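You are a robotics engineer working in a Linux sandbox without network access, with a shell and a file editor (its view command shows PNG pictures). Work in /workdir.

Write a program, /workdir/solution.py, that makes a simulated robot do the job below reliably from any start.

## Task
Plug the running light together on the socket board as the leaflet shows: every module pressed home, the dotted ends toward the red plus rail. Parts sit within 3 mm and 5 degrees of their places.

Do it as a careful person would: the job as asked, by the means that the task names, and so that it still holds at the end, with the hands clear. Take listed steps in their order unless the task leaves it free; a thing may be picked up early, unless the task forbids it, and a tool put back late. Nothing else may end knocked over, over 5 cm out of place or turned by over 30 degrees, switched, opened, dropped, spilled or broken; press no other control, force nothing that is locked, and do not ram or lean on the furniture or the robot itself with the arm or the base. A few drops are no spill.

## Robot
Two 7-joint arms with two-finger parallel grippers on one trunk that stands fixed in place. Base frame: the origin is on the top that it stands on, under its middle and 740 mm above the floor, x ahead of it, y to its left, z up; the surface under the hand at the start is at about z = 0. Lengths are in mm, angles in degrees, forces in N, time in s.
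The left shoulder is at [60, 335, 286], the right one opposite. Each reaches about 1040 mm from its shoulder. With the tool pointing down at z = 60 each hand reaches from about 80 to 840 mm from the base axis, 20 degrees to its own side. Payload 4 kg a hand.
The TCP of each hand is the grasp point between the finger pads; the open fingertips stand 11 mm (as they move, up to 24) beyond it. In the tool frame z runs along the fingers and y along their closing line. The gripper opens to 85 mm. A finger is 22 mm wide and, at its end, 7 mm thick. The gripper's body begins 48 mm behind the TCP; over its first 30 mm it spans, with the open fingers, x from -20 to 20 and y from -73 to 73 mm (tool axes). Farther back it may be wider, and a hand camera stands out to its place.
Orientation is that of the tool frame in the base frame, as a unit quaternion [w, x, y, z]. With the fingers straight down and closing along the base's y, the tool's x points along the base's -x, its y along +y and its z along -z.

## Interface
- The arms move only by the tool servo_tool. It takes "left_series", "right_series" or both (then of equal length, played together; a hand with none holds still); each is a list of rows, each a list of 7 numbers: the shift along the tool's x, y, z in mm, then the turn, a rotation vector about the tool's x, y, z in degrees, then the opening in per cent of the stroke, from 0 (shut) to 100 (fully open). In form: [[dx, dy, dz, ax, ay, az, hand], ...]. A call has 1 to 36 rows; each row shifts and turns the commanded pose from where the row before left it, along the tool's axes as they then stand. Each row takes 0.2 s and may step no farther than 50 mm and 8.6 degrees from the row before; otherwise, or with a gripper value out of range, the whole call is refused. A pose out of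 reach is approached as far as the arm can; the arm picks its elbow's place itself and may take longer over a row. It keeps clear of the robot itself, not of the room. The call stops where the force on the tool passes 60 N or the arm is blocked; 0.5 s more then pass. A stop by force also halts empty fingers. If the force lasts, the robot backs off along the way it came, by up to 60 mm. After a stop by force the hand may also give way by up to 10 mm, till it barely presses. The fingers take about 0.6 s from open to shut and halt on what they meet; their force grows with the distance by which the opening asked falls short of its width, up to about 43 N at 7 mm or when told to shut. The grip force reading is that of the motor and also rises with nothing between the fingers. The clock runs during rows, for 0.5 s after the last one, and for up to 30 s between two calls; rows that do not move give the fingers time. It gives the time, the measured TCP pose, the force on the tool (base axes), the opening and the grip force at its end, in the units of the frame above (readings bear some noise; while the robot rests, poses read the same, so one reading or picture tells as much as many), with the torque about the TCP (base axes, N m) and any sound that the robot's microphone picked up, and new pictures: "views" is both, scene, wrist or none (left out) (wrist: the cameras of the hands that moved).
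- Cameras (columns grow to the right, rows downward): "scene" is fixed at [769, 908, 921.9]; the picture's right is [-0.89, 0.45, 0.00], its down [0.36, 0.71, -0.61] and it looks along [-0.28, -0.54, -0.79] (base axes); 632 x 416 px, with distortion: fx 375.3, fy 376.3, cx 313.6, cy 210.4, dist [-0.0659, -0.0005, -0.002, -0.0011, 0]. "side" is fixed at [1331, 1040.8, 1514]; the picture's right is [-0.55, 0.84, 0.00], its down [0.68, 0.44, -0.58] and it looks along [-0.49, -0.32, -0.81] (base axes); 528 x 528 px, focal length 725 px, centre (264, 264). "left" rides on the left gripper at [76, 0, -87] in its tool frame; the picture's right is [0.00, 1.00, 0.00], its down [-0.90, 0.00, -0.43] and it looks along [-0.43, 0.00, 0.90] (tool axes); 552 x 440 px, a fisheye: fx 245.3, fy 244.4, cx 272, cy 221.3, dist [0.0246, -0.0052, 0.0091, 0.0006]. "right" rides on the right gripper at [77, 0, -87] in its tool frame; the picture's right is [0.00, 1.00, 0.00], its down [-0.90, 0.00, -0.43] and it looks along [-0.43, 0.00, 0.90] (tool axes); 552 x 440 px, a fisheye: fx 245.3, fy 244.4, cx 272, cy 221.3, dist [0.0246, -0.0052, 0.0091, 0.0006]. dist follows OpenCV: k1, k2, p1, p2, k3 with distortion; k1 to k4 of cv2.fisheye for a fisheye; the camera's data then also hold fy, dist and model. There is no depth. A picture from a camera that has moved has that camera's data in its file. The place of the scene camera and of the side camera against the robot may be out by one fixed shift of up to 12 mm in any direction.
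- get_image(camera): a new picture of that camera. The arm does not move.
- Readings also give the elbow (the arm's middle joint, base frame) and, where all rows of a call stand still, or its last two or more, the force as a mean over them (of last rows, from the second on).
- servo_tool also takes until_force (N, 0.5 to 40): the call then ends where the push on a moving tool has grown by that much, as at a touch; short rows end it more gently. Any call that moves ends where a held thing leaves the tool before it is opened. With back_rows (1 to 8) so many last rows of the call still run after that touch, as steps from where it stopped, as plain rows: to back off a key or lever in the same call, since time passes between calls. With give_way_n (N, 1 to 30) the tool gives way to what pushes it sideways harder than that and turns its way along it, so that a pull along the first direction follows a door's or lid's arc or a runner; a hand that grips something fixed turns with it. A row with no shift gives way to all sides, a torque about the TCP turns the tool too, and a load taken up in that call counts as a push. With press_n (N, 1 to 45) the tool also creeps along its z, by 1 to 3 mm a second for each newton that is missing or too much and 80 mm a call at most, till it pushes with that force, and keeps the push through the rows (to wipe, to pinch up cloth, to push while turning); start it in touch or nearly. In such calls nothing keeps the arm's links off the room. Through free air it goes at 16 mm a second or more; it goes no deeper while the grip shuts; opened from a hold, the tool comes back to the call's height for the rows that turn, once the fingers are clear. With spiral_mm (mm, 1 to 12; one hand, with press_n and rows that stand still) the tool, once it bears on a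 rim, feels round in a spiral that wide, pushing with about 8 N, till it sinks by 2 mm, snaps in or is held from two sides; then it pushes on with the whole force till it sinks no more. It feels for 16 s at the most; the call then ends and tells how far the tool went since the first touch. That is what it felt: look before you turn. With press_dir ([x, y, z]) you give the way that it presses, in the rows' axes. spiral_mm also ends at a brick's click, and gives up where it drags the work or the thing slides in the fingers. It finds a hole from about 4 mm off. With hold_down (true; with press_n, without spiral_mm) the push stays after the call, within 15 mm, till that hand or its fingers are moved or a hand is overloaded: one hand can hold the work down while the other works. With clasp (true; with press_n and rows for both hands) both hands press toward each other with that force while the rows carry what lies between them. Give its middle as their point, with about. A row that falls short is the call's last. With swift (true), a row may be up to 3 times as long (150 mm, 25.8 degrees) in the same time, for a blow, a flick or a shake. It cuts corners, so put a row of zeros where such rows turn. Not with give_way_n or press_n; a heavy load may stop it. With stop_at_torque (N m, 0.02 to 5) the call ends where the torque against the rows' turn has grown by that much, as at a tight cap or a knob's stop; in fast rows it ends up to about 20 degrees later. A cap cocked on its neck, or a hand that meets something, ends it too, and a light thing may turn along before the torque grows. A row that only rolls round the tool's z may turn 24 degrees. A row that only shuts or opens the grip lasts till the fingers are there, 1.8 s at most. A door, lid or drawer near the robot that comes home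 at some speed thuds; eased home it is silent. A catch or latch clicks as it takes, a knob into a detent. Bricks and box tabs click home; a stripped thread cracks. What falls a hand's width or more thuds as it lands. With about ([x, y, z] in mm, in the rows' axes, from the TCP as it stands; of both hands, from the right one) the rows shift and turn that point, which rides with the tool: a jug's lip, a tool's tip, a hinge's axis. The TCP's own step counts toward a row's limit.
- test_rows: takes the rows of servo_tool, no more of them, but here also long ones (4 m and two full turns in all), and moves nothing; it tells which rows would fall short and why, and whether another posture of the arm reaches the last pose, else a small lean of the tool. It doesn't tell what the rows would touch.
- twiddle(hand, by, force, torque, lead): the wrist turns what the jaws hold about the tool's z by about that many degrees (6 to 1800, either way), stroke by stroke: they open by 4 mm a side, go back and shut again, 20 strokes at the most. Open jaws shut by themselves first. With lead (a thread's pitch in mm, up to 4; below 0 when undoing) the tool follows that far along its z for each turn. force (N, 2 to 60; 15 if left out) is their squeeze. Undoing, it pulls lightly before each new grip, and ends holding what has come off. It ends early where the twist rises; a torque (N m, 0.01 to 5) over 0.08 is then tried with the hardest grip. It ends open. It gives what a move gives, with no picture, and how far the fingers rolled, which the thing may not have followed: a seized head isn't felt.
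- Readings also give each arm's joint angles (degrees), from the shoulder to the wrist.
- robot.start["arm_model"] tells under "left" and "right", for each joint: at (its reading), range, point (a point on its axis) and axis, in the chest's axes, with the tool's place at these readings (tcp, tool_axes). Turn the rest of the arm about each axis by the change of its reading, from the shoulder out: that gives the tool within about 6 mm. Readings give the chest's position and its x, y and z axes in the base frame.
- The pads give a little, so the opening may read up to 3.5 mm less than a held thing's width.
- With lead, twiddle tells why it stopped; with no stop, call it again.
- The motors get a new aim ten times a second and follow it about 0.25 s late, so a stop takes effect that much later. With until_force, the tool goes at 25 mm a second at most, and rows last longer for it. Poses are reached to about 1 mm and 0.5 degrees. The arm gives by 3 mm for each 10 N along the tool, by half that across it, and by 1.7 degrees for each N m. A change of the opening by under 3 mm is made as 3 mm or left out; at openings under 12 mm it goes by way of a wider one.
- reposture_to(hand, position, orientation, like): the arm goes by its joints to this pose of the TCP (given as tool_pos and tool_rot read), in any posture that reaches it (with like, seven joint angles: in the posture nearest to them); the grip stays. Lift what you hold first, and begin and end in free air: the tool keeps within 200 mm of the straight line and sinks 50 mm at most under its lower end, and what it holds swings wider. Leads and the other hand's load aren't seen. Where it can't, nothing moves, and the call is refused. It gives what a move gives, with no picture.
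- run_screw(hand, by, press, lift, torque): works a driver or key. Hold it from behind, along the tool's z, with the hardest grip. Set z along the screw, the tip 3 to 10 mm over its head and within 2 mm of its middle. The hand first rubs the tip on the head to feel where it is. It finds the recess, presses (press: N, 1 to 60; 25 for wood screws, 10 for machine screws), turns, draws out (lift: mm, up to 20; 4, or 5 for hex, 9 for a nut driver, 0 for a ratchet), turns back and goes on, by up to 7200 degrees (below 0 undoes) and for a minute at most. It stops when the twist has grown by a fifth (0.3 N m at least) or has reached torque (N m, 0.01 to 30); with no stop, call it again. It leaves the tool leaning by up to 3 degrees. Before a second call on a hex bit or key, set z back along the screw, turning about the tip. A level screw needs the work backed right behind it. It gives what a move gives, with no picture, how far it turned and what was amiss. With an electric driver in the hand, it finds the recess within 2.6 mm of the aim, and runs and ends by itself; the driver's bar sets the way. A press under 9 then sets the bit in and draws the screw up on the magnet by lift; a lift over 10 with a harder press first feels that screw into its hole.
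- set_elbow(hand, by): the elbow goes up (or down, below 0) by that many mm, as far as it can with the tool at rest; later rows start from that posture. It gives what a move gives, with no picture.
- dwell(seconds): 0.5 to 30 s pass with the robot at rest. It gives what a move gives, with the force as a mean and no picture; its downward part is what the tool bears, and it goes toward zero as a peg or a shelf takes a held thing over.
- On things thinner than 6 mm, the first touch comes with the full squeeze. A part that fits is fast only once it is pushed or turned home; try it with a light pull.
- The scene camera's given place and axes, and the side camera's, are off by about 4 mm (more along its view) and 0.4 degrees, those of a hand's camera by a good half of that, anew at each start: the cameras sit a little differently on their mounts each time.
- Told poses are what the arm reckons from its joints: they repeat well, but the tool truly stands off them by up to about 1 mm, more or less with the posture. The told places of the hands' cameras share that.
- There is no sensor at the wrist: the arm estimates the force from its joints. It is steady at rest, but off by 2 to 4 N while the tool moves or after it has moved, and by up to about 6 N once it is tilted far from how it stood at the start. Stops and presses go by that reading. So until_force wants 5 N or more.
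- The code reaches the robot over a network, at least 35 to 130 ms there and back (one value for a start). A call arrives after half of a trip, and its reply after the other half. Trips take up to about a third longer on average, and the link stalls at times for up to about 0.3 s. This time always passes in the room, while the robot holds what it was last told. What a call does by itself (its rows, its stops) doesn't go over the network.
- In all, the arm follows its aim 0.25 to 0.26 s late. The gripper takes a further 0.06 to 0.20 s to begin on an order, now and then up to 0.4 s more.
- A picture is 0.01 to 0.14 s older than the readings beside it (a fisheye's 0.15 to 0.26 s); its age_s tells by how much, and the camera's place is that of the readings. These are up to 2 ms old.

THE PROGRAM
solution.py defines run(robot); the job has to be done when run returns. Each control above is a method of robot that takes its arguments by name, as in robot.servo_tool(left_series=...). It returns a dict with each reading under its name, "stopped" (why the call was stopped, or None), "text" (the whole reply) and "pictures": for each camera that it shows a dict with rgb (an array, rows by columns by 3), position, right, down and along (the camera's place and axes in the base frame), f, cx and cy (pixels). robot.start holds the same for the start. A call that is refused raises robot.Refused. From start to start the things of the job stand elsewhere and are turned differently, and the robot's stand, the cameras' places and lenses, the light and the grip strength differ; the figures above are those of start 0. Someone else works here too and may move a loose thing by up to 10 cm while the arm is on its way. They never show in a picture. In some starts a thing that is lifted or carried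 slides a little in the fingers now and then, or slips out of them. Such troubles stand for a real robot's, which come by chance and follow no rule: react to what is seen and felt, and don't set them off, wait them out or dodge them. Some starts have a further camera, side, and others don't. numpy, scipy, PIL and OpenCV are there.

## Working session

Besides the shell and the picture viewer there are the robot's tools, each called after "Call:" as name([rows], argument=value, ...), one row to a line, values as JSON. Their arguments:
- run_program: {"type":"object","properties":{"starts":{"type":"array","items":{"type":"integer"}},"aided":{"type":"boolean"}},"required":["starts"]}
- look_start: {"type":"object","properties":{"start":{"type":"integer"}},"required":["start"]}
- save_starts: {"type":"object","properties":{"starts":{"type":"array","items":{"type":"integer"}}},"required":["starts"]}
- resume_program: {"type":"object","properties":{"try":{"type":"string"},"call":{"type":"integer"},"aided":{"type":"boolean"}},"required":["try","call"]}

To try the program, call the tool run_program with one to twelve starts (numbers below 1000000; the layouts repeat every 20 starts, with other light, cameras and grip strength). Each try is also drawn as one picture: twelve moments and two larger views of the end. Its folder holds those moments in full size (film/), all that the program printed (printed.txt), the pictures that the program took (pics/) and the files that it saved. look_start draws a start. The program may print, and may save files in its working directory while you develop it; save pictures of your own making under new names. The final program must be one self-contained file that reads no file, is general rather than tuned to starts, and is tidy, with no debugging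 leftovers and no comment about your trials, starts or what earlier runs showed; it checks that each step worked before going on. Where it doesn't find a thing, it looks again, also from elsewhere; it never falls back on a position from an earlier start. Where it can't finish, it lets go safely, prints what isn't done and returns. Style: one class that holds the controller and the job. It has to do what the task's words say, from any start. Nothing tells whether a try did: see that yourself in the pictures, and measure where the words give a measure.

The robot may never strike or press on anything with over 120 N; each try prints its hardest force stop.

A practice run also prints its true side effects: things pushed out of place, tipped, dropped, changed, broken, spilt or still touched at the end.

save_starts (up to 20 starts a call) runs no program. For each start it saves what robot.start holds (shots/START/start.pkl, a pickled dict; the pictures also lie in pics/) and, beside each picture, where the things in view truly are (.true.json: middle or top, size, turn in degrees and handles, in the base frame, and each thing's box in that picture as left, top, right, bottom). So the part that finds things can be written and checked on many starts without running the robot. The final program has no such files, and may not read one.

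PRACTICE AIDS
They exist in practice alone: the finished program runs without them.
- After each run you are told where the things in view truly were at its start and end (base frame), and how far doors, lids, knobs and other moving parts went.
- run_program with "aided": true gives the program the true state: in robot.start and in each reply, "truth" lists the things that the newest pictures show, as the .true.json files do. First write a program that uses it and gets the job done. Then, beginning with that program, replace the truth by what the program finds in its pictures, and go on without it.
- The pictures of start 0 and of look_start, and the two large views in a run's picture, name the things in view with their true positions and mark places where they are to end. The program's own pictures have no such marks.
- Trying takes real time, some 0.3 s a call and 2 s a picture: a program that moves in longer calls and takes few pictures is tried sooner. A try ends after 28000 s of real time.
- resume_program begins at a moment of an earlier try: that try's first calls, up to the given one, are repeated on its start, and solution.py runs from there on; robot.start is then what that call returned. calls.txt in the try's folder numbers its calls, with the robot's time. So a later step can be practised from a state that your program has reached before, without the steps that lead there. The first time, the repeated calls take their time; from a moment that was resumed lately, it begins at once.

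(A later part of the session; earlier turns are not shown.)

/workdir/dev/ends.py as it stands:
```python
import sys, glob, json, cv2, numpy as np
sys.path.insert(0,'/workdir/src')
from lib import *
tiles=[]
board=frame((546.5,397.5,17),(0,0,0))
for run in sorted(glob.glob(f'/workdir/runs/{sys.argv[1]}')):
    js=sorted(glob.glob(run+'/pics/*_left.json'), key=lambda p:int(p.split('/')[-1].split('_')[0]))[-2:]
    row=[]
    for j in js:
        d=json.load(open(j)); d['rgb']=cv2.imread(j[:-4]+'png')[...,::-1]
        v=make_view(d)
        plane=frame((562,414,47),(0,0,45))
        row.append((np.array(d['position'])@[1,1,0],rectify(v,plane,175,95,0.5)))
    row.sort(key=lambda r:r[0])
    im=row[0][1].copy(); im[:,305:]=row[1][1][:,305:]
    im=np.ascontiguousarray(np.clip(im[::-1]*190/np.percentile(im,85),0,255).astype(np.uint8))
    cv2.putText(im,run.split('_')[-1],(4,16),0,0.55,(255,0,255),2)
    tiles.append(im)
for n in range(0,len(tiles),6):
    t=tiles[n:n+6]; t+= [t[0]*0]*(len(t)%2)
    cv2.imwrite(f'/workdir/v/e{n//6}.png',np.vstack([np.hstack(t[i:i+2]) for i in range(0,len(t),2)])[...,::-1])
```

Call:
run_program(starts=[13004,14005,15006,16007,17008,18009,19011,20012,21017,22003,23014,24015])

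```text
start 13004: the program ran to its end; ended at 838 s after 444 calls; force stops 0; side effects: none; picture: runs/022_start13004/film.png
truly, at the start (base frame, mm): fuse module middle [759.0, 502.0, 28.0], turned -135.0 degrees; orange resistor module middle [406.0, 221.0, 28.0], turned -135.0 degrees; brown resistor module middle [687.0, 575.0, 28.0], turned -135.0 degrees; capacitor module middle [755.0, 570.0, 28.0], turned -135.0 degrees; red lamp module middle [683.0, 642.0, 33.0], turned 45.0 degrees; link module middle [338.0, 225.0, 28.0], turned -135.0 degrees; transistor module middle [374.0, 189.0, 28.0], turned -135.0 degrees; orange resistor module middle [401.0, 289.0, 28.0], turned -135.0 degrees; brown resistor module middle [333.0, 293.0, 28.0], turned -135.0 degrees; capacitor module middle [715.0, 674.0, 28.0], turned 45.0 degrees; yellow lamp module middle [719.0, 606.0, 33.0], turned -135.0 degrees; link module middle [437.0, 253.0, 28.0], turned -135.0 degrees; transistor module middle [365.0, 325.0, 28.0], turned -135.0 degrees; orange resistor module middle [302.0, 261.0, 28.0], turned -135.0 degrees; brown resistor module middle [723.0, 538.0, 28.0], turned -135.0 degrees; capacitor module middle [651.0, 611.0, 28.0], turned -135.0 degrees
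truly, at the end (base frame, mm): fuse module middle [696.0, 471.0, 32.0], turned -135.0 degrees; orange resistor module middle [664.0, 439.0, 32.0], turned -135.0 degrees; brown resistor module middle [632.0, 407.0, 32.0], turned -135.0 degrees; capacitor module middle [562.0, 414.0, 32.0], turned -135.0 degrees; red lamp module middle [594.0, 445.0, 37.0], turned -135.0 degrees; link module middle [460.0, 388.0, 32.0], turned -135.0 degrees; transistor module middle [492.0, 420.0, 32.0], turned -135.0 degrees; orange resistor module middle [600.0, 375.0, 32.0], turned -135.0 degrees; brown resistor module middle [505.0, 280.0, 32.0], turned -135.0 degrees; capacitor module middle [498.0, 350.0, 32.0], turned -135.0 degrees; yellow lamp module middle [531.0, 382.0, 37.0], turned -135.0 degrees; link module middle [588.0, 515.0, 32.0], turned -135.0 degrees; transistor module middle [429.0, 356.0, 32.0], turned -135.0 degrees; orange resistor module middle [537.0, 312.0, 32.0], turned -135.0 degrees; brown resistor module middle [569.0, 344.0, 32.0], turned -135.0 degrees; capacitor module middle [626.0, 477.0, 32.0], turned -135.0 degrees
The running light is plugged together.

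start 14005: the program ran to its end; ended at 774 s after 427 calls; force stops 0; side effects: none; picture: runs/022_start14005/film.png
truly, at the start (base frame, mm): fuse module middle [759.0, 502.0, 28.0], turned -135.0 degrees; orange resistor module middle [406.0, 221.0, 28.0], turned -135.0 degrees; brown resistor module middle [687.0, 575.0, 28.0], turned -135.0 degrees; capacitor module middle [755.0, 570.0, 28.0], turned -135.0 degrees; red lamp module middle [683.0, 642.0, 33.0], turned 45.0 degrees; link module middle [338.0, 225.0, 28.0], turned -135.0 degrees; transistor module middle [374.0, 189.0, 28.0], turned -135.0 degrees; orange resistor module middle [401.0, 289.0, 28.0], turned -135.0 degrees; brown resistor module middle [333.0, 293.0, 28.0], turned -135.0 degrees; capacitor module middle [715.0, 674.0, 28.0], turned 45.0 degrees; yellow lamp module middle [719.0, 606.0, 33.0], turned -135.0 degrees; link module middle [437.0, 253.0, 28.0], turned -135.0 degrees; transistor module middle [365.0, 325.0, 28.0], turned -135.0 degrees; orange resistor module middle [302.0, 261.0, 28.0], turned -135.0 degrees; brown resistor module middle [723.0, 538.0, 28.0], turned -135.0 degrees; capacitor module middle [651.0, 611.0, 28.0], turned -135.0 degrees
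truly, at the end (base frame, mm): fuse module middle [696.0, 471.0, 32.0], turned 45.0 degrees; orange resistor module middle [664.0, 439.0, 32.0], turned -135.0 degrees; brown resistor module middle [632.0, 407.0, 32.0], turned -135.0 degrees; capacitor module middle [562.0, 414.0, 32.0], turned -135.0 degrees; red lamp module middle [594.0, 445.0, 37.0], turned -135.0 degrees; link module middle [460.0, 388.0, 32.0], turned -135.0 degrees; transistor module middle [492.0, 420.0, 32.0], turned -135.0 degrees; orange resistor module middle [600.0, 375.0, 32.0], turned -135.0 degrees; brown resistor module middle [505.0, 280.0, 32.0], turned -135.0 degrees; capacitor module middle [499.0, 350.0, 32.0], turned -135.0 degrees; yellow lamp module middle [531.0, 382.0, 37.0], turned -135.0 degrees; link module middle [588.0, 515.0, 32.0], turned -135.0 degrees; transistor module middle [429.0, 356.0, 32.0], turned -135.0 degrees; orange resistor module middle [537.0, 312.0, 32.0], turned -135.0 degrees; brown resistor module middle [569.0, 344.0, 32.0], turned -135.0 degrees; capacitor module middle [626.0, 477.0, 32.0], turned -135.0 degrees
The running light is plugged together.

start 15006: the program ran to its end; ended at 829 s after 444 calls; force stops 0; side effects: none; picture: runs/022_start15006/film.png
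truly, at the start (base frame, mm): fuse module middle [759.0, 502.0, 28.0], turned -135.0 degrees; orange resistor module middle [406.0, 221.0, 28.0], turned -135.0 degrees; brown resistor module middle [687.0, 575.0, 28.0], turned -135.0 degrees; capacitor module middle [755.0, 570.0, 28.0], turned -135.0 degrees; red lamp module middle [683.0, 642.0, 33.0], turned 45.0 degrees; link module middle [338.0, 225.0, 28.0], turned -135.0 degrees; transistor module middle [374.0, 189.0, 28.0], turned -135.0 degrees; orange resistor module middle [401.0, 289.0, 28.0], turned -135.0 degrees; brown resistor module middle [333.0, 293.0, 28.0], turned -135.0 degrees; capacitor module middle [715.0, 674.0, 28.0], turned 45.0 degrees; yellow lamp module middle [719.0, 606.0, 33.0], turned -135.0 degrees; link module middle [437.0, 253.0, 28.0], turned -135.0 degrees; transistor module middle [365.0, 325.0, 28.0], turned -135.0 degrees; orange resistor module middle [302.0, 261.0, 28.0], turned -135.0 degrees; brown resistor module middle [723.0, 538.0, 28.0], turned -135.0 degrees; capacitor module middle [651.0, 611.0, 28.0], turned -135.0 degrees
truly, at the end (base frame, mm): fuse module middle [696.0, 471.0, 32.0], turned 45.0 degrees; orange resistor module middle [664.0, 439.0, 32.0], turned -135.0 degrees; brown resistor module middle [632.0, 407.0, 32.0], turned -135.0 degrees; capacitor module middle [562.0, 414.0, 32.0], turned -135.0 degrees; red lamp module middle [594.0, 445.0, 37.0], turned -135.0 degrees; link module middle [460.0, 388.0, 32.0], turned -135.0 degrees; transistor module middle [492.0, 420.0, 32.0], turned -135.0 degrees; orange resistor module middle [600.0, 375.0, 32.0], turned -135.0 degrees; brown resistor module middle [505.0, 280.0, 32.0],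 turned -135.0 degrees; capacitor module middle [498.0, 350.0, 32.0], turned -135.0 degrees; yellow lamp module middle [530.0, 382.0, 37.0], turned -135.0 degrees; link module middle [588.0, 515.0, 32.0], turned -135.0 degrees; transistor module middle [429.0, 356.0, 32.0], turned -135.0 degrees; orange resistor module middle [537.0, 312.0, 32.0], turned -135.0 degrees; brown resistor module middle [569.0, 344.0, 32.0], turned -135.0 degrees; capacitor module middle [626.0, 477.0, 32.0], turned -135.0 degrees
The running light is plugged together.

start 16007: the program ran to its end; ended at 855 s after 470 calls; force stops 0; side effects: none; picture: runs/022_start16007/film.png
truly, at the start (base frame, mm): fuse module middle [759.0, 502.0, 28.0], turned -135.0 degrees; orange resistor module middle [406.0, 221.0, 28.0], turned -135.0 degrees; brown resistor module middle [687.0, 575.0, 28.0], turned -135.0 degrees; capacitor module middle [755.0, 570.0, 28.0], turned -135.0 degrees; red lamp module middle [683.0, 642.0, 33.0], turned 45.0 degrees; link module middle [338.0, 225.0, 28.0], turned -135.0 degrees; transistor module middle [374.0, 189.0, 28.0], turned -135.0 degrees; orange resistor module middle [401.0, 289.0, 28.0], turned -135.0 degrees; brown resistor module middle [333.0, 293.0, 28.0], turned -135.0 degrees; capacitor module middle [715.0, 674.0, 28.0], turned 45.0 degrees; yellow lamp module middle [719.0, 606.0, 33.0], turned -135.0 degrees; link module middle [437.0, 253.0, 28.0], turned -135.0 degrees; transistor module middle [365.0, 325.0, 28.0], turned -135.0 degrees; orange resistor module middle [302.0, 261.0, 28.0], turned -135.0 degrees; brown resistor module middle [723.0, 538.0, 28.0], turned -135.0 degrees; capacitor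 module middle [651.0, 611.0, 28.0], turned -135.0 degrees
truly, at the end (base frame, mm): fuse module middle [696.0, 471.0, 32.0], turned 45.0 degrees; orange resistor module middle [664.0, 439.0, 32.0], turned -135.0 degrees; brown resistor module middle [632.0, 407.0, 32.0], turned -135.0 degrees; capacitor module middle [562.0, 414.0, 32.0], turned -135.0 degrees; red lamp module middle [594.0, 445.0, 37.0], turned -135.0 degrees; link module middle [460.0, 388.0, 32.0], turned -135.0 degrees; transistor module middle [492.0, 420.0, 32.0], turned -135.0 degrees; orange resistor module middle [600.0, 375.0, 32.0], turned -135.0 degrees; brown resistor module middle [505.0, 280.0, 32.0], turned -135.0 degrees; capacitor module middle [499.0, 350.0, 32.0], turned -135.0 degrees; yellow lamp module middle [530.0, 382.0, 37.0], turned -135.0 degrees; link module middle [588.0, 515.0, 32.0], turned -135.0 degrees; transistor module middle [429.0, 356.0, 32.0], turned -135.0 degrees; orange resistor module middle [537.0, 312.0, 32.0], turned -135.0 degrees; brown resistor module middle [569.0, 344.0, 32.0], turned -135.0 degrees; capacitor module middle [626.0, 477.0, 32.0], turned -135.0 degrees
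The running light is plugged together.

start 17008: the program ran to its end; ended at 817 s after 441 calls; force stops 0; side effects: none; picture: runs/022_start17008/film.png
truly, at the start (base frame, mm): fuse module middle [759.0, 502.0, 28.0], turned -135.0 degrees; orange resistor module middle [406.0, 221.0, 28.0], turned -135.0 degrees; brown resistor module middle [687.0, 575.0, 28.0], turned -135.0 degrees; capacitor module middle [755.0, 570.0, 28.0], turned -135.0 degrees; red lamp module middle [683.0, 642.0, 33.0], turned 45.0 degrees; link module middle [338.0, 225.0, 28.0], turned -135.0 degrees; transistor module middle [374.0, 189.0, 28.0], turned -135.0 degrees; orange resistor module middle [401.0, 289.0, 28.0], turned -135.0 degrees; brown resistor module middle [333.0, 293.0, 28.0], turned -135.0 degrees; capacitor module middle [715.0, 674.0, 28.0], turned 45.0 degrees; yellow lamp module middle [719.0, 606.0, 33.0], turned -135.0 degrees; link module middle [437.0, 253.0, 28.0], turned -135.0 degrees; transistor module middle [365.0, 325.0, 28.0], turned -135.0 degrees; orange resistor module middle [302.0, 261.0, 28.0], turned -135.0 degrees; brown resistor module middle [723.0, 538.0, 28.0], turned -135.0 degrees; capacitor module middle [651.0, 611.0, 28.0], turned -135.0 degrees
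truly, at the end (base frame, mm): fuse module middle [696.0, 471.0, 32.0], turned 45.0 degrees; orange resistor module middle [664.0, 439.0, 32.0], turned -135.0 degrees; brown resistor module middle [632.0, 407.0, 32.0], turned -135.0 degrees; capacitor module middle [562.0, 414.0, 32.0], turned -135.0 degrees; red lamp module middle [594.0, 445.0, 37.0], turned -135.0 degrees; link module middle [460.0, 388.0, 32.0], turned -135.0 degrees; transistor module middle [492.0, 420.0, 32.0], turned -135.0 degrees; orange resistor module middle [601.0, 375.0, 32.0], turned -135.0 degrees; brown resistor module middle [505.0, 280.0, 32.0], turned -135.0 degrees; capacitor module middle [499.0, 350.0, 32.0], turned -135.0 degrees; yellow lamp module middle [530.0, 382.0, 37.0], turned -135.0 degrees; link module middle [588.0, 515.0, 32.0], turned -135.0 degrees; transistor module middle [429.0, 356.0, 32.0], turned -135.0 degrees; orange resistor module middle [537.0, 312.0, 32.0], turned -135.0 degrees; brown resistor module middle [569.0, 344.0, 32.0], turned -135.0 degrees; capacitor module middle [626.0, 477.0, 32.0], turned -135.0 degrees
The running light is plugged together.

start 18009: the program ran to its end; ended at 1038 s after 549 calls; force stops 0; side effects: none; picture: runs/022_start18009/film.png
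truly, at the start (base frame, mm): fuse module middle [759.0, 502.0, 28.0], turned -135.0 degrees; orange resistor module middle [406.0, 221.0, 28.0], turned -135.0 degrees; brown resistor module middle [687.0, 575.0, 28.0], turned -135.0 degrees; capacitor module middle [755.0, 570.0, 28.0], turned -135.0 degrees; red lamp module middle [683.0, 642.0, 33.0], turned 45.0 degrees; link module middle [338.0, 225.0, 28.0], turned -135.0 degrees; transistor module middle [374.0, 189.0, 28.0], turned -135.0 degrees; orange resistor module middle [401.0, 289.0, 28.0], turned -135.0 degrees; brown resistor module middle [333.0, 293.0, 28.0], turned -135.0 degrees; capacitor module middle [715.0, 674.0, 28.0], turned 45.0 degrees; yellow lamp module middle [719.0, 606.0, 33.0], turned -135.0 degrees; link module middle [437.0, 253.0, 28.0], turned -135.0 degrees; transistor module middle [365.0, 325.0, 28.0], turned -135.0 degrees; orange resistor module middle [302.0, 261.0, 28.0], turned -135.0 degrees; brown resistor module middle [723.0, 538.0, 28.0], turned -135.0 degrees; capacitor module middle [651.0, 611.0, 28.0], turned -135.0 degrees
truly, at the end (base frame, mm): fuse module middle [696.0, 471.0, 32.0], turned -135.0 degrees; orange resistor module middle [664.0, 439.0, 32.0], turned -135.0 degrees; brown resistor module middle [632.0, 407.0, 32.0], turned -135.0 degrees; capacitor module middle [562.0, 414.0, 32.0], turned -135.0 degrees; red lamp module middle [594.0, 445.0, 37.0], turned -135.0 degrees; link module middle [460.0, 388.0, 32.0], turned -135.0 degrees; transistor module middle [492.0, 420.0, 32.0], turned -135.0 degrees; orange resistor module middle [601.0, 375.0, 32.0], turned -135.0 degrees; brown resistor module middle [505.0, 280.0, 32.0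], turned -135.0 degrees; capacitor module middle [498.0, 350.0, 32.0], turned -135.0 degrees; yellow lamp module middle [530.0, 382.0, 37.0], turned -135.0 degrees; link module middle [588.0, 516.0, 32.0], turned -135.0 degrees; transistor module middle [429.0, 356.0, 32.0], turned -135.0 degrees; orange resistor module middle [537.0, 312.0, 32.0], turned -135.0 degrees; brown resistor module middle [569.0, 344.0, 32.0], turned -135.0 degrees; capacitor module middle [626.0, 477.0, 32.0], turned -135.0 degrees
Setback: stopped in row 5 (left hand): the held thing left the tool; the commanded pose is now the measured one.
Setback: stopped in row 3 (left hand): the held thing left the tool; the commanded pose is now the measured one.
The running light is plugged together.

start 19011: the program ran to its end; ended at 831 s after 441 calls; force stops 0; side effects: none; picture: runs/022_start19011/film.png
truly, at the start (base frame, mm): fuse module middle [759.0, 502.0, 28.0], turned -135.0 degrees; orange resistor module middle [406.0, 221.0, 28.0], turned -135.0 degrees; brown resistor module middle [687.0, 575.0, 28.0], turned -135.0 degrees; capacitor module middle [755.0, 570.0, 28.0], turned -135.0 degrees; red lamp module middle [683.0, 642.0, 33.0], turned 45.0 degrees; link module middle [338.0, 225.0, 28.0], turned -135.0 degrees; transistor module middle [374.0, 189.0, 28.0], turned -135.0 degrees; orange resistor module middle [401.0, 289.0, 28.0], turned -135.0 degrees; brown resistor module middle [333.0, 293.0, 28.0], turned -135.0 degrees; capacitor module middle [715.0, 674.0, 28.0], turned 45.0 degrees; yellow lamp module middle [719.0, 606.0, 33.0], turned -135.0 degrees; link module middle [437.0, 253.0, 28.0], turned -135.0 degrees; transistor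 module middle [365.0, 325.0, 28.0], turned -135.0 degrees; orange resistor module middle [302.0, 261.0, 28.0], turned -135.0 degrees; brown resistor module middle [723.0, 538.0, 28.0], turned -135.0 degrees; capacitor module middle [651.0, 611.0, 28.0], turned -135.0 degrees
truly, at the end (base frame, mm): fuse module middle [696.0, 471.0, 32.0], turned 45.0 degrees; orange resistor module middle [664.0, 439.0, 32.0], turned -135.0 degrees; brown resistor module middle [632.0, 407.0, 32.0], turned -135.0 degrees; capacitor module middle [562.0, 414.0, 32.0], turned -135.0 degrees; red lamp module middle [594.0, 445.0, 37.0], turned -135.0 degrees; link module middle [460.0, 388.0, 32.0], turned -135.0 degrees; transistor module middle [492.0, 420.0, 32.0], turned -135.0 degrees; orange resistor module middle [600.0, 375.0, 32.0], turned -135.0 degrees; brown resistor module middle [505.0, 280.0, 32.0], turned -135.0 degrees; capacitor module middle [499.0, 350.0, 32.0], turned -135.0 degrees; yellow lamp module middle [530.0, 382.0, 37.0], turned -135.0 degrees; link module middle [588.0, 515.0, 32.0], turned -135.0 degrees; transistor module middle [429.0, 356.0, 32.0], turned -135.0 degrees; orange resistor module middle [537.0, 312.0, 32.0], turned -135.0 degrees; brown resistor module middle [569.0, 344.0, 32.0], turned -135.0 degrees; capacitor module middle [626.0, 477.0, 32.0], turned -135.0 degrees
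The running light is plugged together.

start 20012: the program ran to its end; ended at 790 s after 441 calls; force stops 0; side effects: none; picture: runs/022_start20012/film.png
truly, at the start (base frame, mm): fuse module middle [759.0, 502.0, 28.0], turned -135.0 degrees; orange resistor module middle [406.0, 221.0, 28.0], turned -135.0 degrees; brown resistor module middle [687.0, 575.0, 28.0], turned -135.0 degrees; capacitor module middle [755.0, 570.0, 28.0], turned -135.0 degrees; red lamp module middle [683.0, 642.0, 33.0], turned 45.0 degrees; link module middle [338.0, 225.0, 28.0], turned -135.0 degrees; transistor module middle [374.0, 189.0, 28.0], turned -135.0 degrees; orange resistor module middle [401.0, 289.0, 28.0], turned -135.0 degrees; brown resistor module middle [333.0, 293.0, 28.0], turned -135.0 degrees; capacitor module middle [715.0, 674.0, 28.0], turned 45.0 degrees; yellow lamp module middle [719.0, 606.0, 33.0], turned -135.0 degrees; link module middle [437.0, 253.0, 28.0], turned -135.0 degrees; transistor module middle [365.0, 325.0, 28.0], turned -135.0 degrees; orange resistor module middle [302.0, 261.0, 28.0], turned -135.0 degrees; brown resistor module middle [723.0, 538.0, 28.0], turned -135.0 degrees; capacitor module middle [651.0, 611.0, 28.0], turned -135.0 degrees
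truly, at the end (base frame, mm): fuse module middle [696.0, 471.0, 32.0], turned 45.0 degrees; orange resistor module middle [664.0, 439.0, 32.0], turned -135.0 degrees; brown resistor module middle [632.0, 407.0, 32.0], turned -135.0 degrees; capacitor module middle [562.0, 414.0, 32.0], turned -135.0 degrees; red lamp module middle [594.0, 445.0, 37.0], turned -135.0 degrees; link module middle [460.0, 388.0, 32.0], turned -135.0 degrees; transistor module middle [492.0, 420.0, 32.0], turned -135.0 degrees; orange resistor module middle [600.0, 375.0, 32.0], turned -135.0 degrees; brown resistor module middle [505.0, 280.0, 32.0], turned -135.0 degrees; capacitor module middle [499.0, 350.0, 32.0], turned -135.0 degrees; yellow lamp module middle [530.0, 382.0, 37.0], turned -135.0 degrees; link module middle [588.0, 515.0, 32.0], turned -135.0 degrees; transistor module middle [429.0, 356.0, 32.0], turned -135.0 degrees; orange resistor module middle [537.0, 312.0, 32.0], turned -135.0 degrees; brown resistor module middle [569.0, 344.0, 32.0], turned -135.0 degrees; capacitor module middle [626.0, 477.0, 32.0], turned -135.0 degrees
The running light is plugged together.

start 21017: the program ran to its end; ended at 793 s after 430 calls; force stops 0; side effects: none; picture: runs/022_start21017/film.png
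truly, at the start (base frame, mm): fuse module middle [759.0, 502.0, 28.0], turned -135.0 degrees; orange resistor module middle [406.0, 221.0, 28.0], turned -135.0 degrees; brown resistor module middle [687.0, 575.0, 28.0], turned -135.0 degrees; capacitor module middle [755.0, 570.0, 28.0], turned -135.0 degrees; red lamp module middle [683.0, 642.0, 33.0], turned 45.0 degrees; link module middle [338.0, 225.0, 28.0], turned -135.0 degrees; transistor module middle [374.0, 189.0, 28.0], turned -135.0 degrees; orange resistor module middle [401.0, 289.0, 28.0], turned -135.0 degrees; brown resistor module middle [333.0, 293.0, 28.0], turned -135.0 degrees; capacitor module middle [715.0, 674.0, 28.0], turned 45.0 degrees; yellow lamp module middle [719.0, 606.0, 33.0], turned -135.0 degrees; link module middle [437.0, 253.0, 28.0], turned -135.0 degrees; transistor module middle [365.0, 325.0, 28.0], turned -135.0 degrees; orange resistor module middle [302.0, 261.0, 28.0], turned -135.0 degrees; brown resistor module middle [723.0, 538.0, 28.0], turned -135.0 degrees; capacitor module middle [651.0, 611.0, 28.0], turned -135.0 degrees
truly, at the end (base frame, mm): fuse module middle [696.0, 471.0, 32.0], turned 45.0 degrees; orange resistor module middle [664.0, 439.0, 32.0], turned -135.0 degrees; brown resistor module middle [632.0, 407.0, 32.0], turned -135.0 degrees; capacitor module middle [562.0, 414.0, 32.0], turned -135.0 degrees; red lamp module middle [594.0, 445.0, 37.0], turned -135.0 degrees; link module middle [460.0, 388.0, 32.0], turned -135.0 degrees; transistor module middle [492.0, 420.0, 32.0], turned -135.0 degrees; orange resistor module middle [600.0, 375.0, 32.0], turned -135.0 degrees; brown resistor module middle [505.0, 280.0, 32.0],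 turned -135.0 degrees; capacitor module middle [499.0, 350.0, 32.0], turned -135.0 degrees; yellow lamp module middle [530.0, 382.0, 37.0], turned -135.0 degrees; link module middle [588.0, 516.0, 32.0], turned -135.0 degrees; transistor module middle [429.0, 356.0, 32.0], turned -135.0 degrees; orange resistor module middle [537.0, 312.0, 32.0], turned -135.0 degrees; brown resistor module middle [569.0, 344.0, 32.0], turned -135.0 degrees; capacitor module middle [626.0, 477.0, 32.0], turned -135.0 degrees
The running light is plugged together.

start 22003: the program ran to its end; ended at 839 s after 451 calls; force stops 0; side effects: none; picture: runs/022_start22003/film.png
truly, at the start (base frame, mm): fuse module middle [759.0, 502.0, 28.0], turned -135.0 degrees; orange resistor module middle [406.0, 221.0, 28.0], turned -135.0 degrees; brown resistor module middle [687.0, 575.0, 28.0], turned -135.0 degrees; capacitor module middle [755.0, 570.0, 28.0], turned -135.0 degrees; red lamp module middle [683.0, 642.0, 33.0], turned 45.0 degrees; link module middle [338.0, 225.0, 28.0], turned -135.0 degrees; transistor module middle [374.0, 189.0, 28.0], turned -135.0 degrees; orange resistor module middle [401.0, 289.0, 28.0], turned -135.0 degrees; brown resistor module middle [333.0, 293.0, 28.0], turned -135.0 degrees; capacitor module middle [715.0, 674.0, 28.0], turned 45.0 degrees; yellow lamp module middle [719.0, 606.0, 33.0], turned -135.0 degrees; link module middle [437.0, 253.0, 28.0], turned -135.0 degrees; transistor module middle [365.0, 325.0, 28.0], turned -135.0 degrees; orange resistor module middle [302.0, 261.0, 28.0], turned -135.0 degrees; brown resistor module middle [723.0, 538.0, 28.0], turned -135.0 degrees; capacitor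 module middle [651.0, 611.0, 28.0], turned -135.0 degrees
truly, at the end (base frame, mm): fuse module middle [696.0, 471.0, 32.0], turned 45.0 degrees; orange resistor module middle [664.0, 439.0, 32.0], turned -135.0 degrees; brown resistor module middle [632.0, 407.0, 32.0], turned -135.0 degrees; capacitor module middle [562.0, 414.0, 32.0], turned -135.0 degrees; red lamp module middle [594.0, 445.0, 37.0], turned -135.0 degrees; link module middle [461.0, 388.0, 32.0], turned -135.0 degrees; transistor module middle [492.0, 420.0, 32.0], turned -135.0 degrees; orange resistor module middle [600.0, 375.0, 32.0], turned -135.0 degrees; brown resistor module middle [505.0, 280.0, 32.0], turned -135.0 degrees; capacitor module middle [498.0, 350.0, 32.0], turned -135.0 degrees; yellow lamp module middle [530.0, 382.0, 37.0], turned -135.0 degrees; link module middle [588.0, 515.0, 32.0], turned -135.0 degrees; transistor module middle [429.0, 356.0, 32.0], turned -135.0 degrees; orange resistor module middle [537.0, 312.0, 32.0], turned -135.0 degrees; brown resistor module middle [569.0, 344.0, 32.0], turned -135.0 degrees; capacitor module middle [626.0, 477.0, 32.0], turned -135.0 degrees
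The running light is plugged together.

start 23014: the program ran to its end; ended at 816 s after 459 calls; force stops 0; side effects: none; picture: runs/022_start23014/film.png
truly, at the start (base frame, mm): fuse module middle [759.0, 502.0, 28.0], turned -135.0 degrees; orange resistor module middle [406.0, 221.0, 28.0], turned -135.0 degrees; brown resistor module middle [687.0, 575.0, 28.0], turned -135.0 degrees; capacitor module middle [755.0, 570.0, 28.0], turned -135.0 degrees; red lamp module middle [683.0, 642.0, 33.0], turned 45.0 degrees; link module middle [338.0, 225.0, 28.0], turned -135.0 degrees; transistor module middle [374.0, 189.0, 28.0], turned -135.0 degrees; orange resistor module middle [401.0, 289.0, 28.0], turned -135.0 degrees; brown resistor module middle [333.0, 293.0, 28.0], turned -135.0 degrees; capacitor module middle [715.0, 674.0, 28.0], turned 45.0 degrees; yellow lamp module middle [719.0, 606.0, 33.0], turned -135.0 degrees; link module middle [437.0, 253.0, 28.0], turned -135.0 degrees; transistor module middle [365.0, 325.0, 28.0], turned -135.0 degrees; orange resistor module middle [302.0, 261.0, 28.0], turned -135.0 degrees; brown resistor module middle [723.0, 538.0, 28.0], turned -135.0 degrees; capacitor module middle [651.0, 611.0, 28.0], turned -135.0 degrees
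truly, at the end (base frame, mm): fuse module middle [696.0, 471.0, 32.0], turned 45.0 degrees; orange resistor module middle [664.0, 439.0, 32.0], turned -135.0 degrees; brown resistor module middle [632.0, 407.0, 32.0], turned -135.0 degrees; capacitor module middle [562.0, 414.0, 32.0], turned -135.0 degrees; red lamp module middle [594.0, 445.0, 37.0], turned -135.0 degrees; link module middle [461.0, 388.0, 32.0], turned -135.0 degrees; transistor module middle [492.0, 420.0, 32.0], turned -135.0 degrees; orange resistor module middle [601.0, 375.0, 32.0], turned -135.0 degrees; brown resistor module middle [505.0, 280.0, 32.0], turned -135.0 degrees; capacitor module middle [499.0, 350.0, 32.0], turned -135.0 degrees; yellow lamp module middle [530.0, 382.0, 37.0], turned -135.0 degrees; link module middle [588.0, 515.0, 32.0], turned -135.0 degrees; transistor module middle [429.0, 356.0, 32.0], turned -135.0 degrees; orange resistor module middle [537.0, 312.0, 32.0], turned -135.0 degrees; brown resistor module middle [569.0, 343.0, 32.0], turned -135.0 degrees; capacitor module middle [626.0, 477.0, 32.0], turned -135.0 degrees
The running light is plugged together.

start 24015: the program ran to its end; ended at 830 s after 445 calls; force stops 0; side effects: none; picture: runs/022_start24015/film.png
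truly, at the start (base frame, mm): fuse module middle [759.0, 502.0, 28.0], turned -135.0 degrees; orange resistor module middle [406.0, 221.0, 28.0], turned -135.0 degrees; brown resistor module middle [687.0, 575.0, 28.0], turned -135.0 degrees; capacitor module middle [755.0, 570.0, 28.0], turned -135.0 degrees; red lamp module middle [683.0, 642.0, 33.0], turned 45.0 degrees; link module middle [338.0, 225.0, 28.0], turned -135.0 degrees; transistor module middle [374.0, 189.0, 28.0], turned -135.0 degrees; orange resistor module middle [401.0, 289.0, 28.0], turned -135.0 degrees; brown resistor module middle [333.0, 293.0, 28.0], turned -135.0 degrees; capacitor module middle [715.0, 674.0, 28.0], turned 45.0 degrees; yellow lamp module middle [719.0, 606.0, 33.0], turned -135.0 degrees; link module middle [437.0, 253.0, 28.0], turned -135.0 degrees; transistor module middle [365.0, 325.0, 28.0], turned -135.0 degrees; orange resistor module middle [302.0, 261.0, 28.0], turned -135.0 degrees; brown resistor module middle [723.0, 538.0, 28.0], turned -135.0 degrees; capacitor module middle [651.0, 611.0, 28.0], turned -135.0 degrees
truly, at the end (base frame, mm): fuse module middle [696.0, 471.0, 32.0], turned 45.0 degrees; orange resistor module middle [664.0, 439.0, 32.0], turned -135.0 degrees; brown resistor module middle [632.0, 407.0, 32.0], turned -135.0 degrees; capacitor module middle [562.0, 414.0, 32.0], turned -135.0 degrees; red lamp module middle [594.0, 446.0, 37.0], turned -135.0 degrees; link module middle [460.0, 388.0, 32.0], turned -135.0 degrees; transistor module middle [492.0, 420.0, 32.0], turned -135.0 degrees; orange resistor module middle [601.0, 375.0, 32.0], turned -135.0 degrees; brown resistor module middle [505.0, 280.0, 32.0],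 turned -135.0 degrees; capacitor module middle [499.0, 350.0, 32.0], turned -135.0 degrees; yellow lamp module middle [530.0, 382.0, 37.0], turned -135.0 degrees; link module middle [588.0, 516.0, 32.0], turned -135.0 degrees; transistor module middle [429.0, 356.0, 32.0], turned -135.0 degrees; orange resistor module middle [537.0, 312.0, 32.0], turned -135.0 degrees; brown resistor module middle [569.0, 344.0, 32.0], turned -135.0 degrees; capacitor module middle [626.0, 477.0, 32.0], turned -135.0 degrees
The running light is plugged together.
```

```bash
cd /workdir; sed -e 's/^    out=\[\]/    out=[]; unl=range(19)/' -e 's/        out.append(f.*/        out.append([norm(d[:2,3]),abs(d[2,3]),abs(turn_of(d)[2])])/' -e 's/^    print(run.*/    print(run.split("start")[1],np.max(out,0),flush=True)/' dev/measure.py > dev/measure3.py; OMP_NUM_THREADS=1 python3 dev/measure3.py '022_*' | tr '\n' ';'; python3 dev/ends.py '022_*'; python3 -c "
import cv2,numpy as np
a=np.hstack([cv2.imread('v/e0.png'),cv2.imread('v/e1.png')]); cv2.imwrite('v/a.png',cv2.resize(a,None,fx=.56,fy=.56,interpolation=cv2.INTER_AREA))"; cmp solution.py runs/022_start13004/solution.py && echo same; grep -c "self.note" solution.py
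```

```text
13004 [0.3 0.3 0.6];14005 [0.4 0.3 0.6];15006 [0.3 0.3 0.5];16007 [0.3 0.3 0.5];17008 [0.5 0.2 0.5];18009 [0.3 0.2 0.5];19011 [0.4 0.2 0.5];20012 [1.  0.3 1. ];21017 [0.4 0.3 0.5];22003 [0.4 0.3 0.4];23014 [0.4 0.2 0.6];24015 [0.3 0.3 0.4];same
0
```

View /workdir/v/a.png

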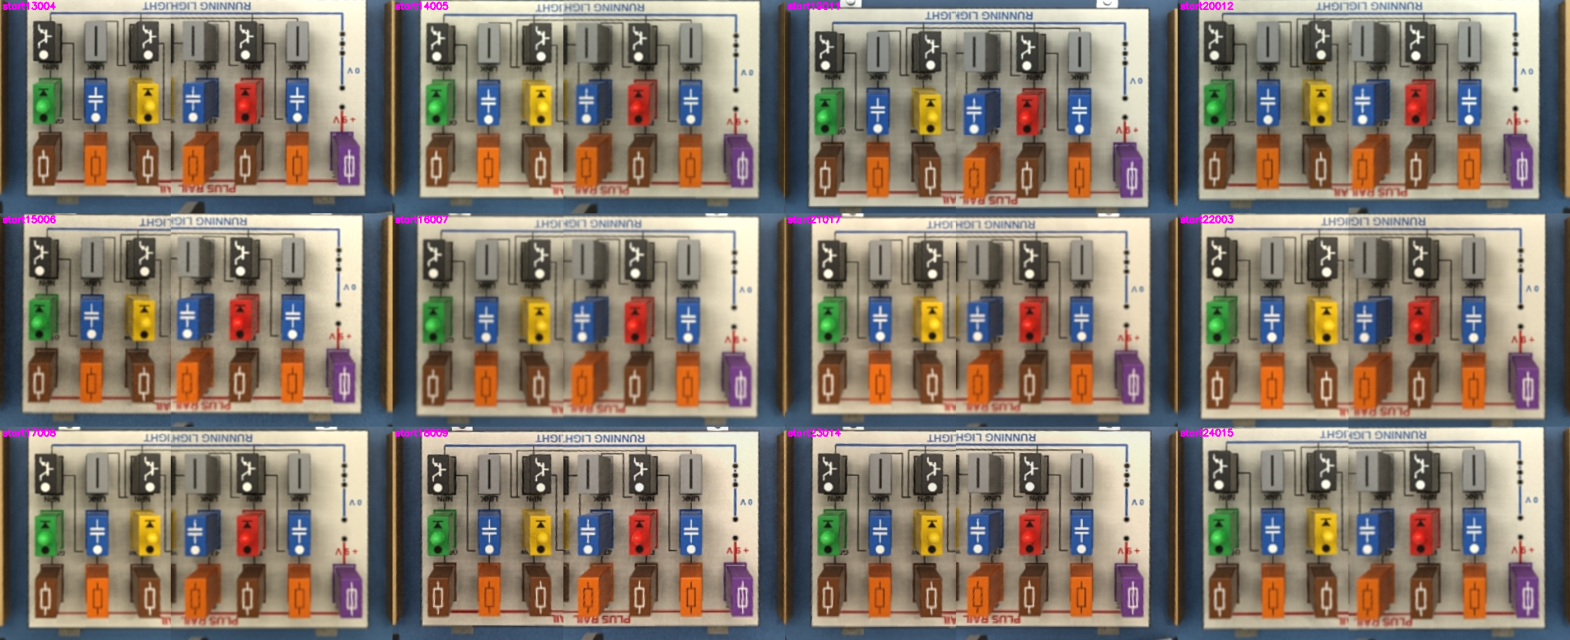

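```bash
cd /workdir && python3 -m py_compile solution.py && echo compiled && md5sum solution.py src/final_022.py runs/022_*/solution.py | awk '{print $1}' | sort | uniq -c && ls -d runs/022_* | wc -l && grep -nE "open\(|imread|np\.load|pickle|truth" solution.py; wc -l solution.py
```

```text
compiled
     14 dd08032de83e338fe4c8ce7a5d43f2e1
12
1409 solution.py
```

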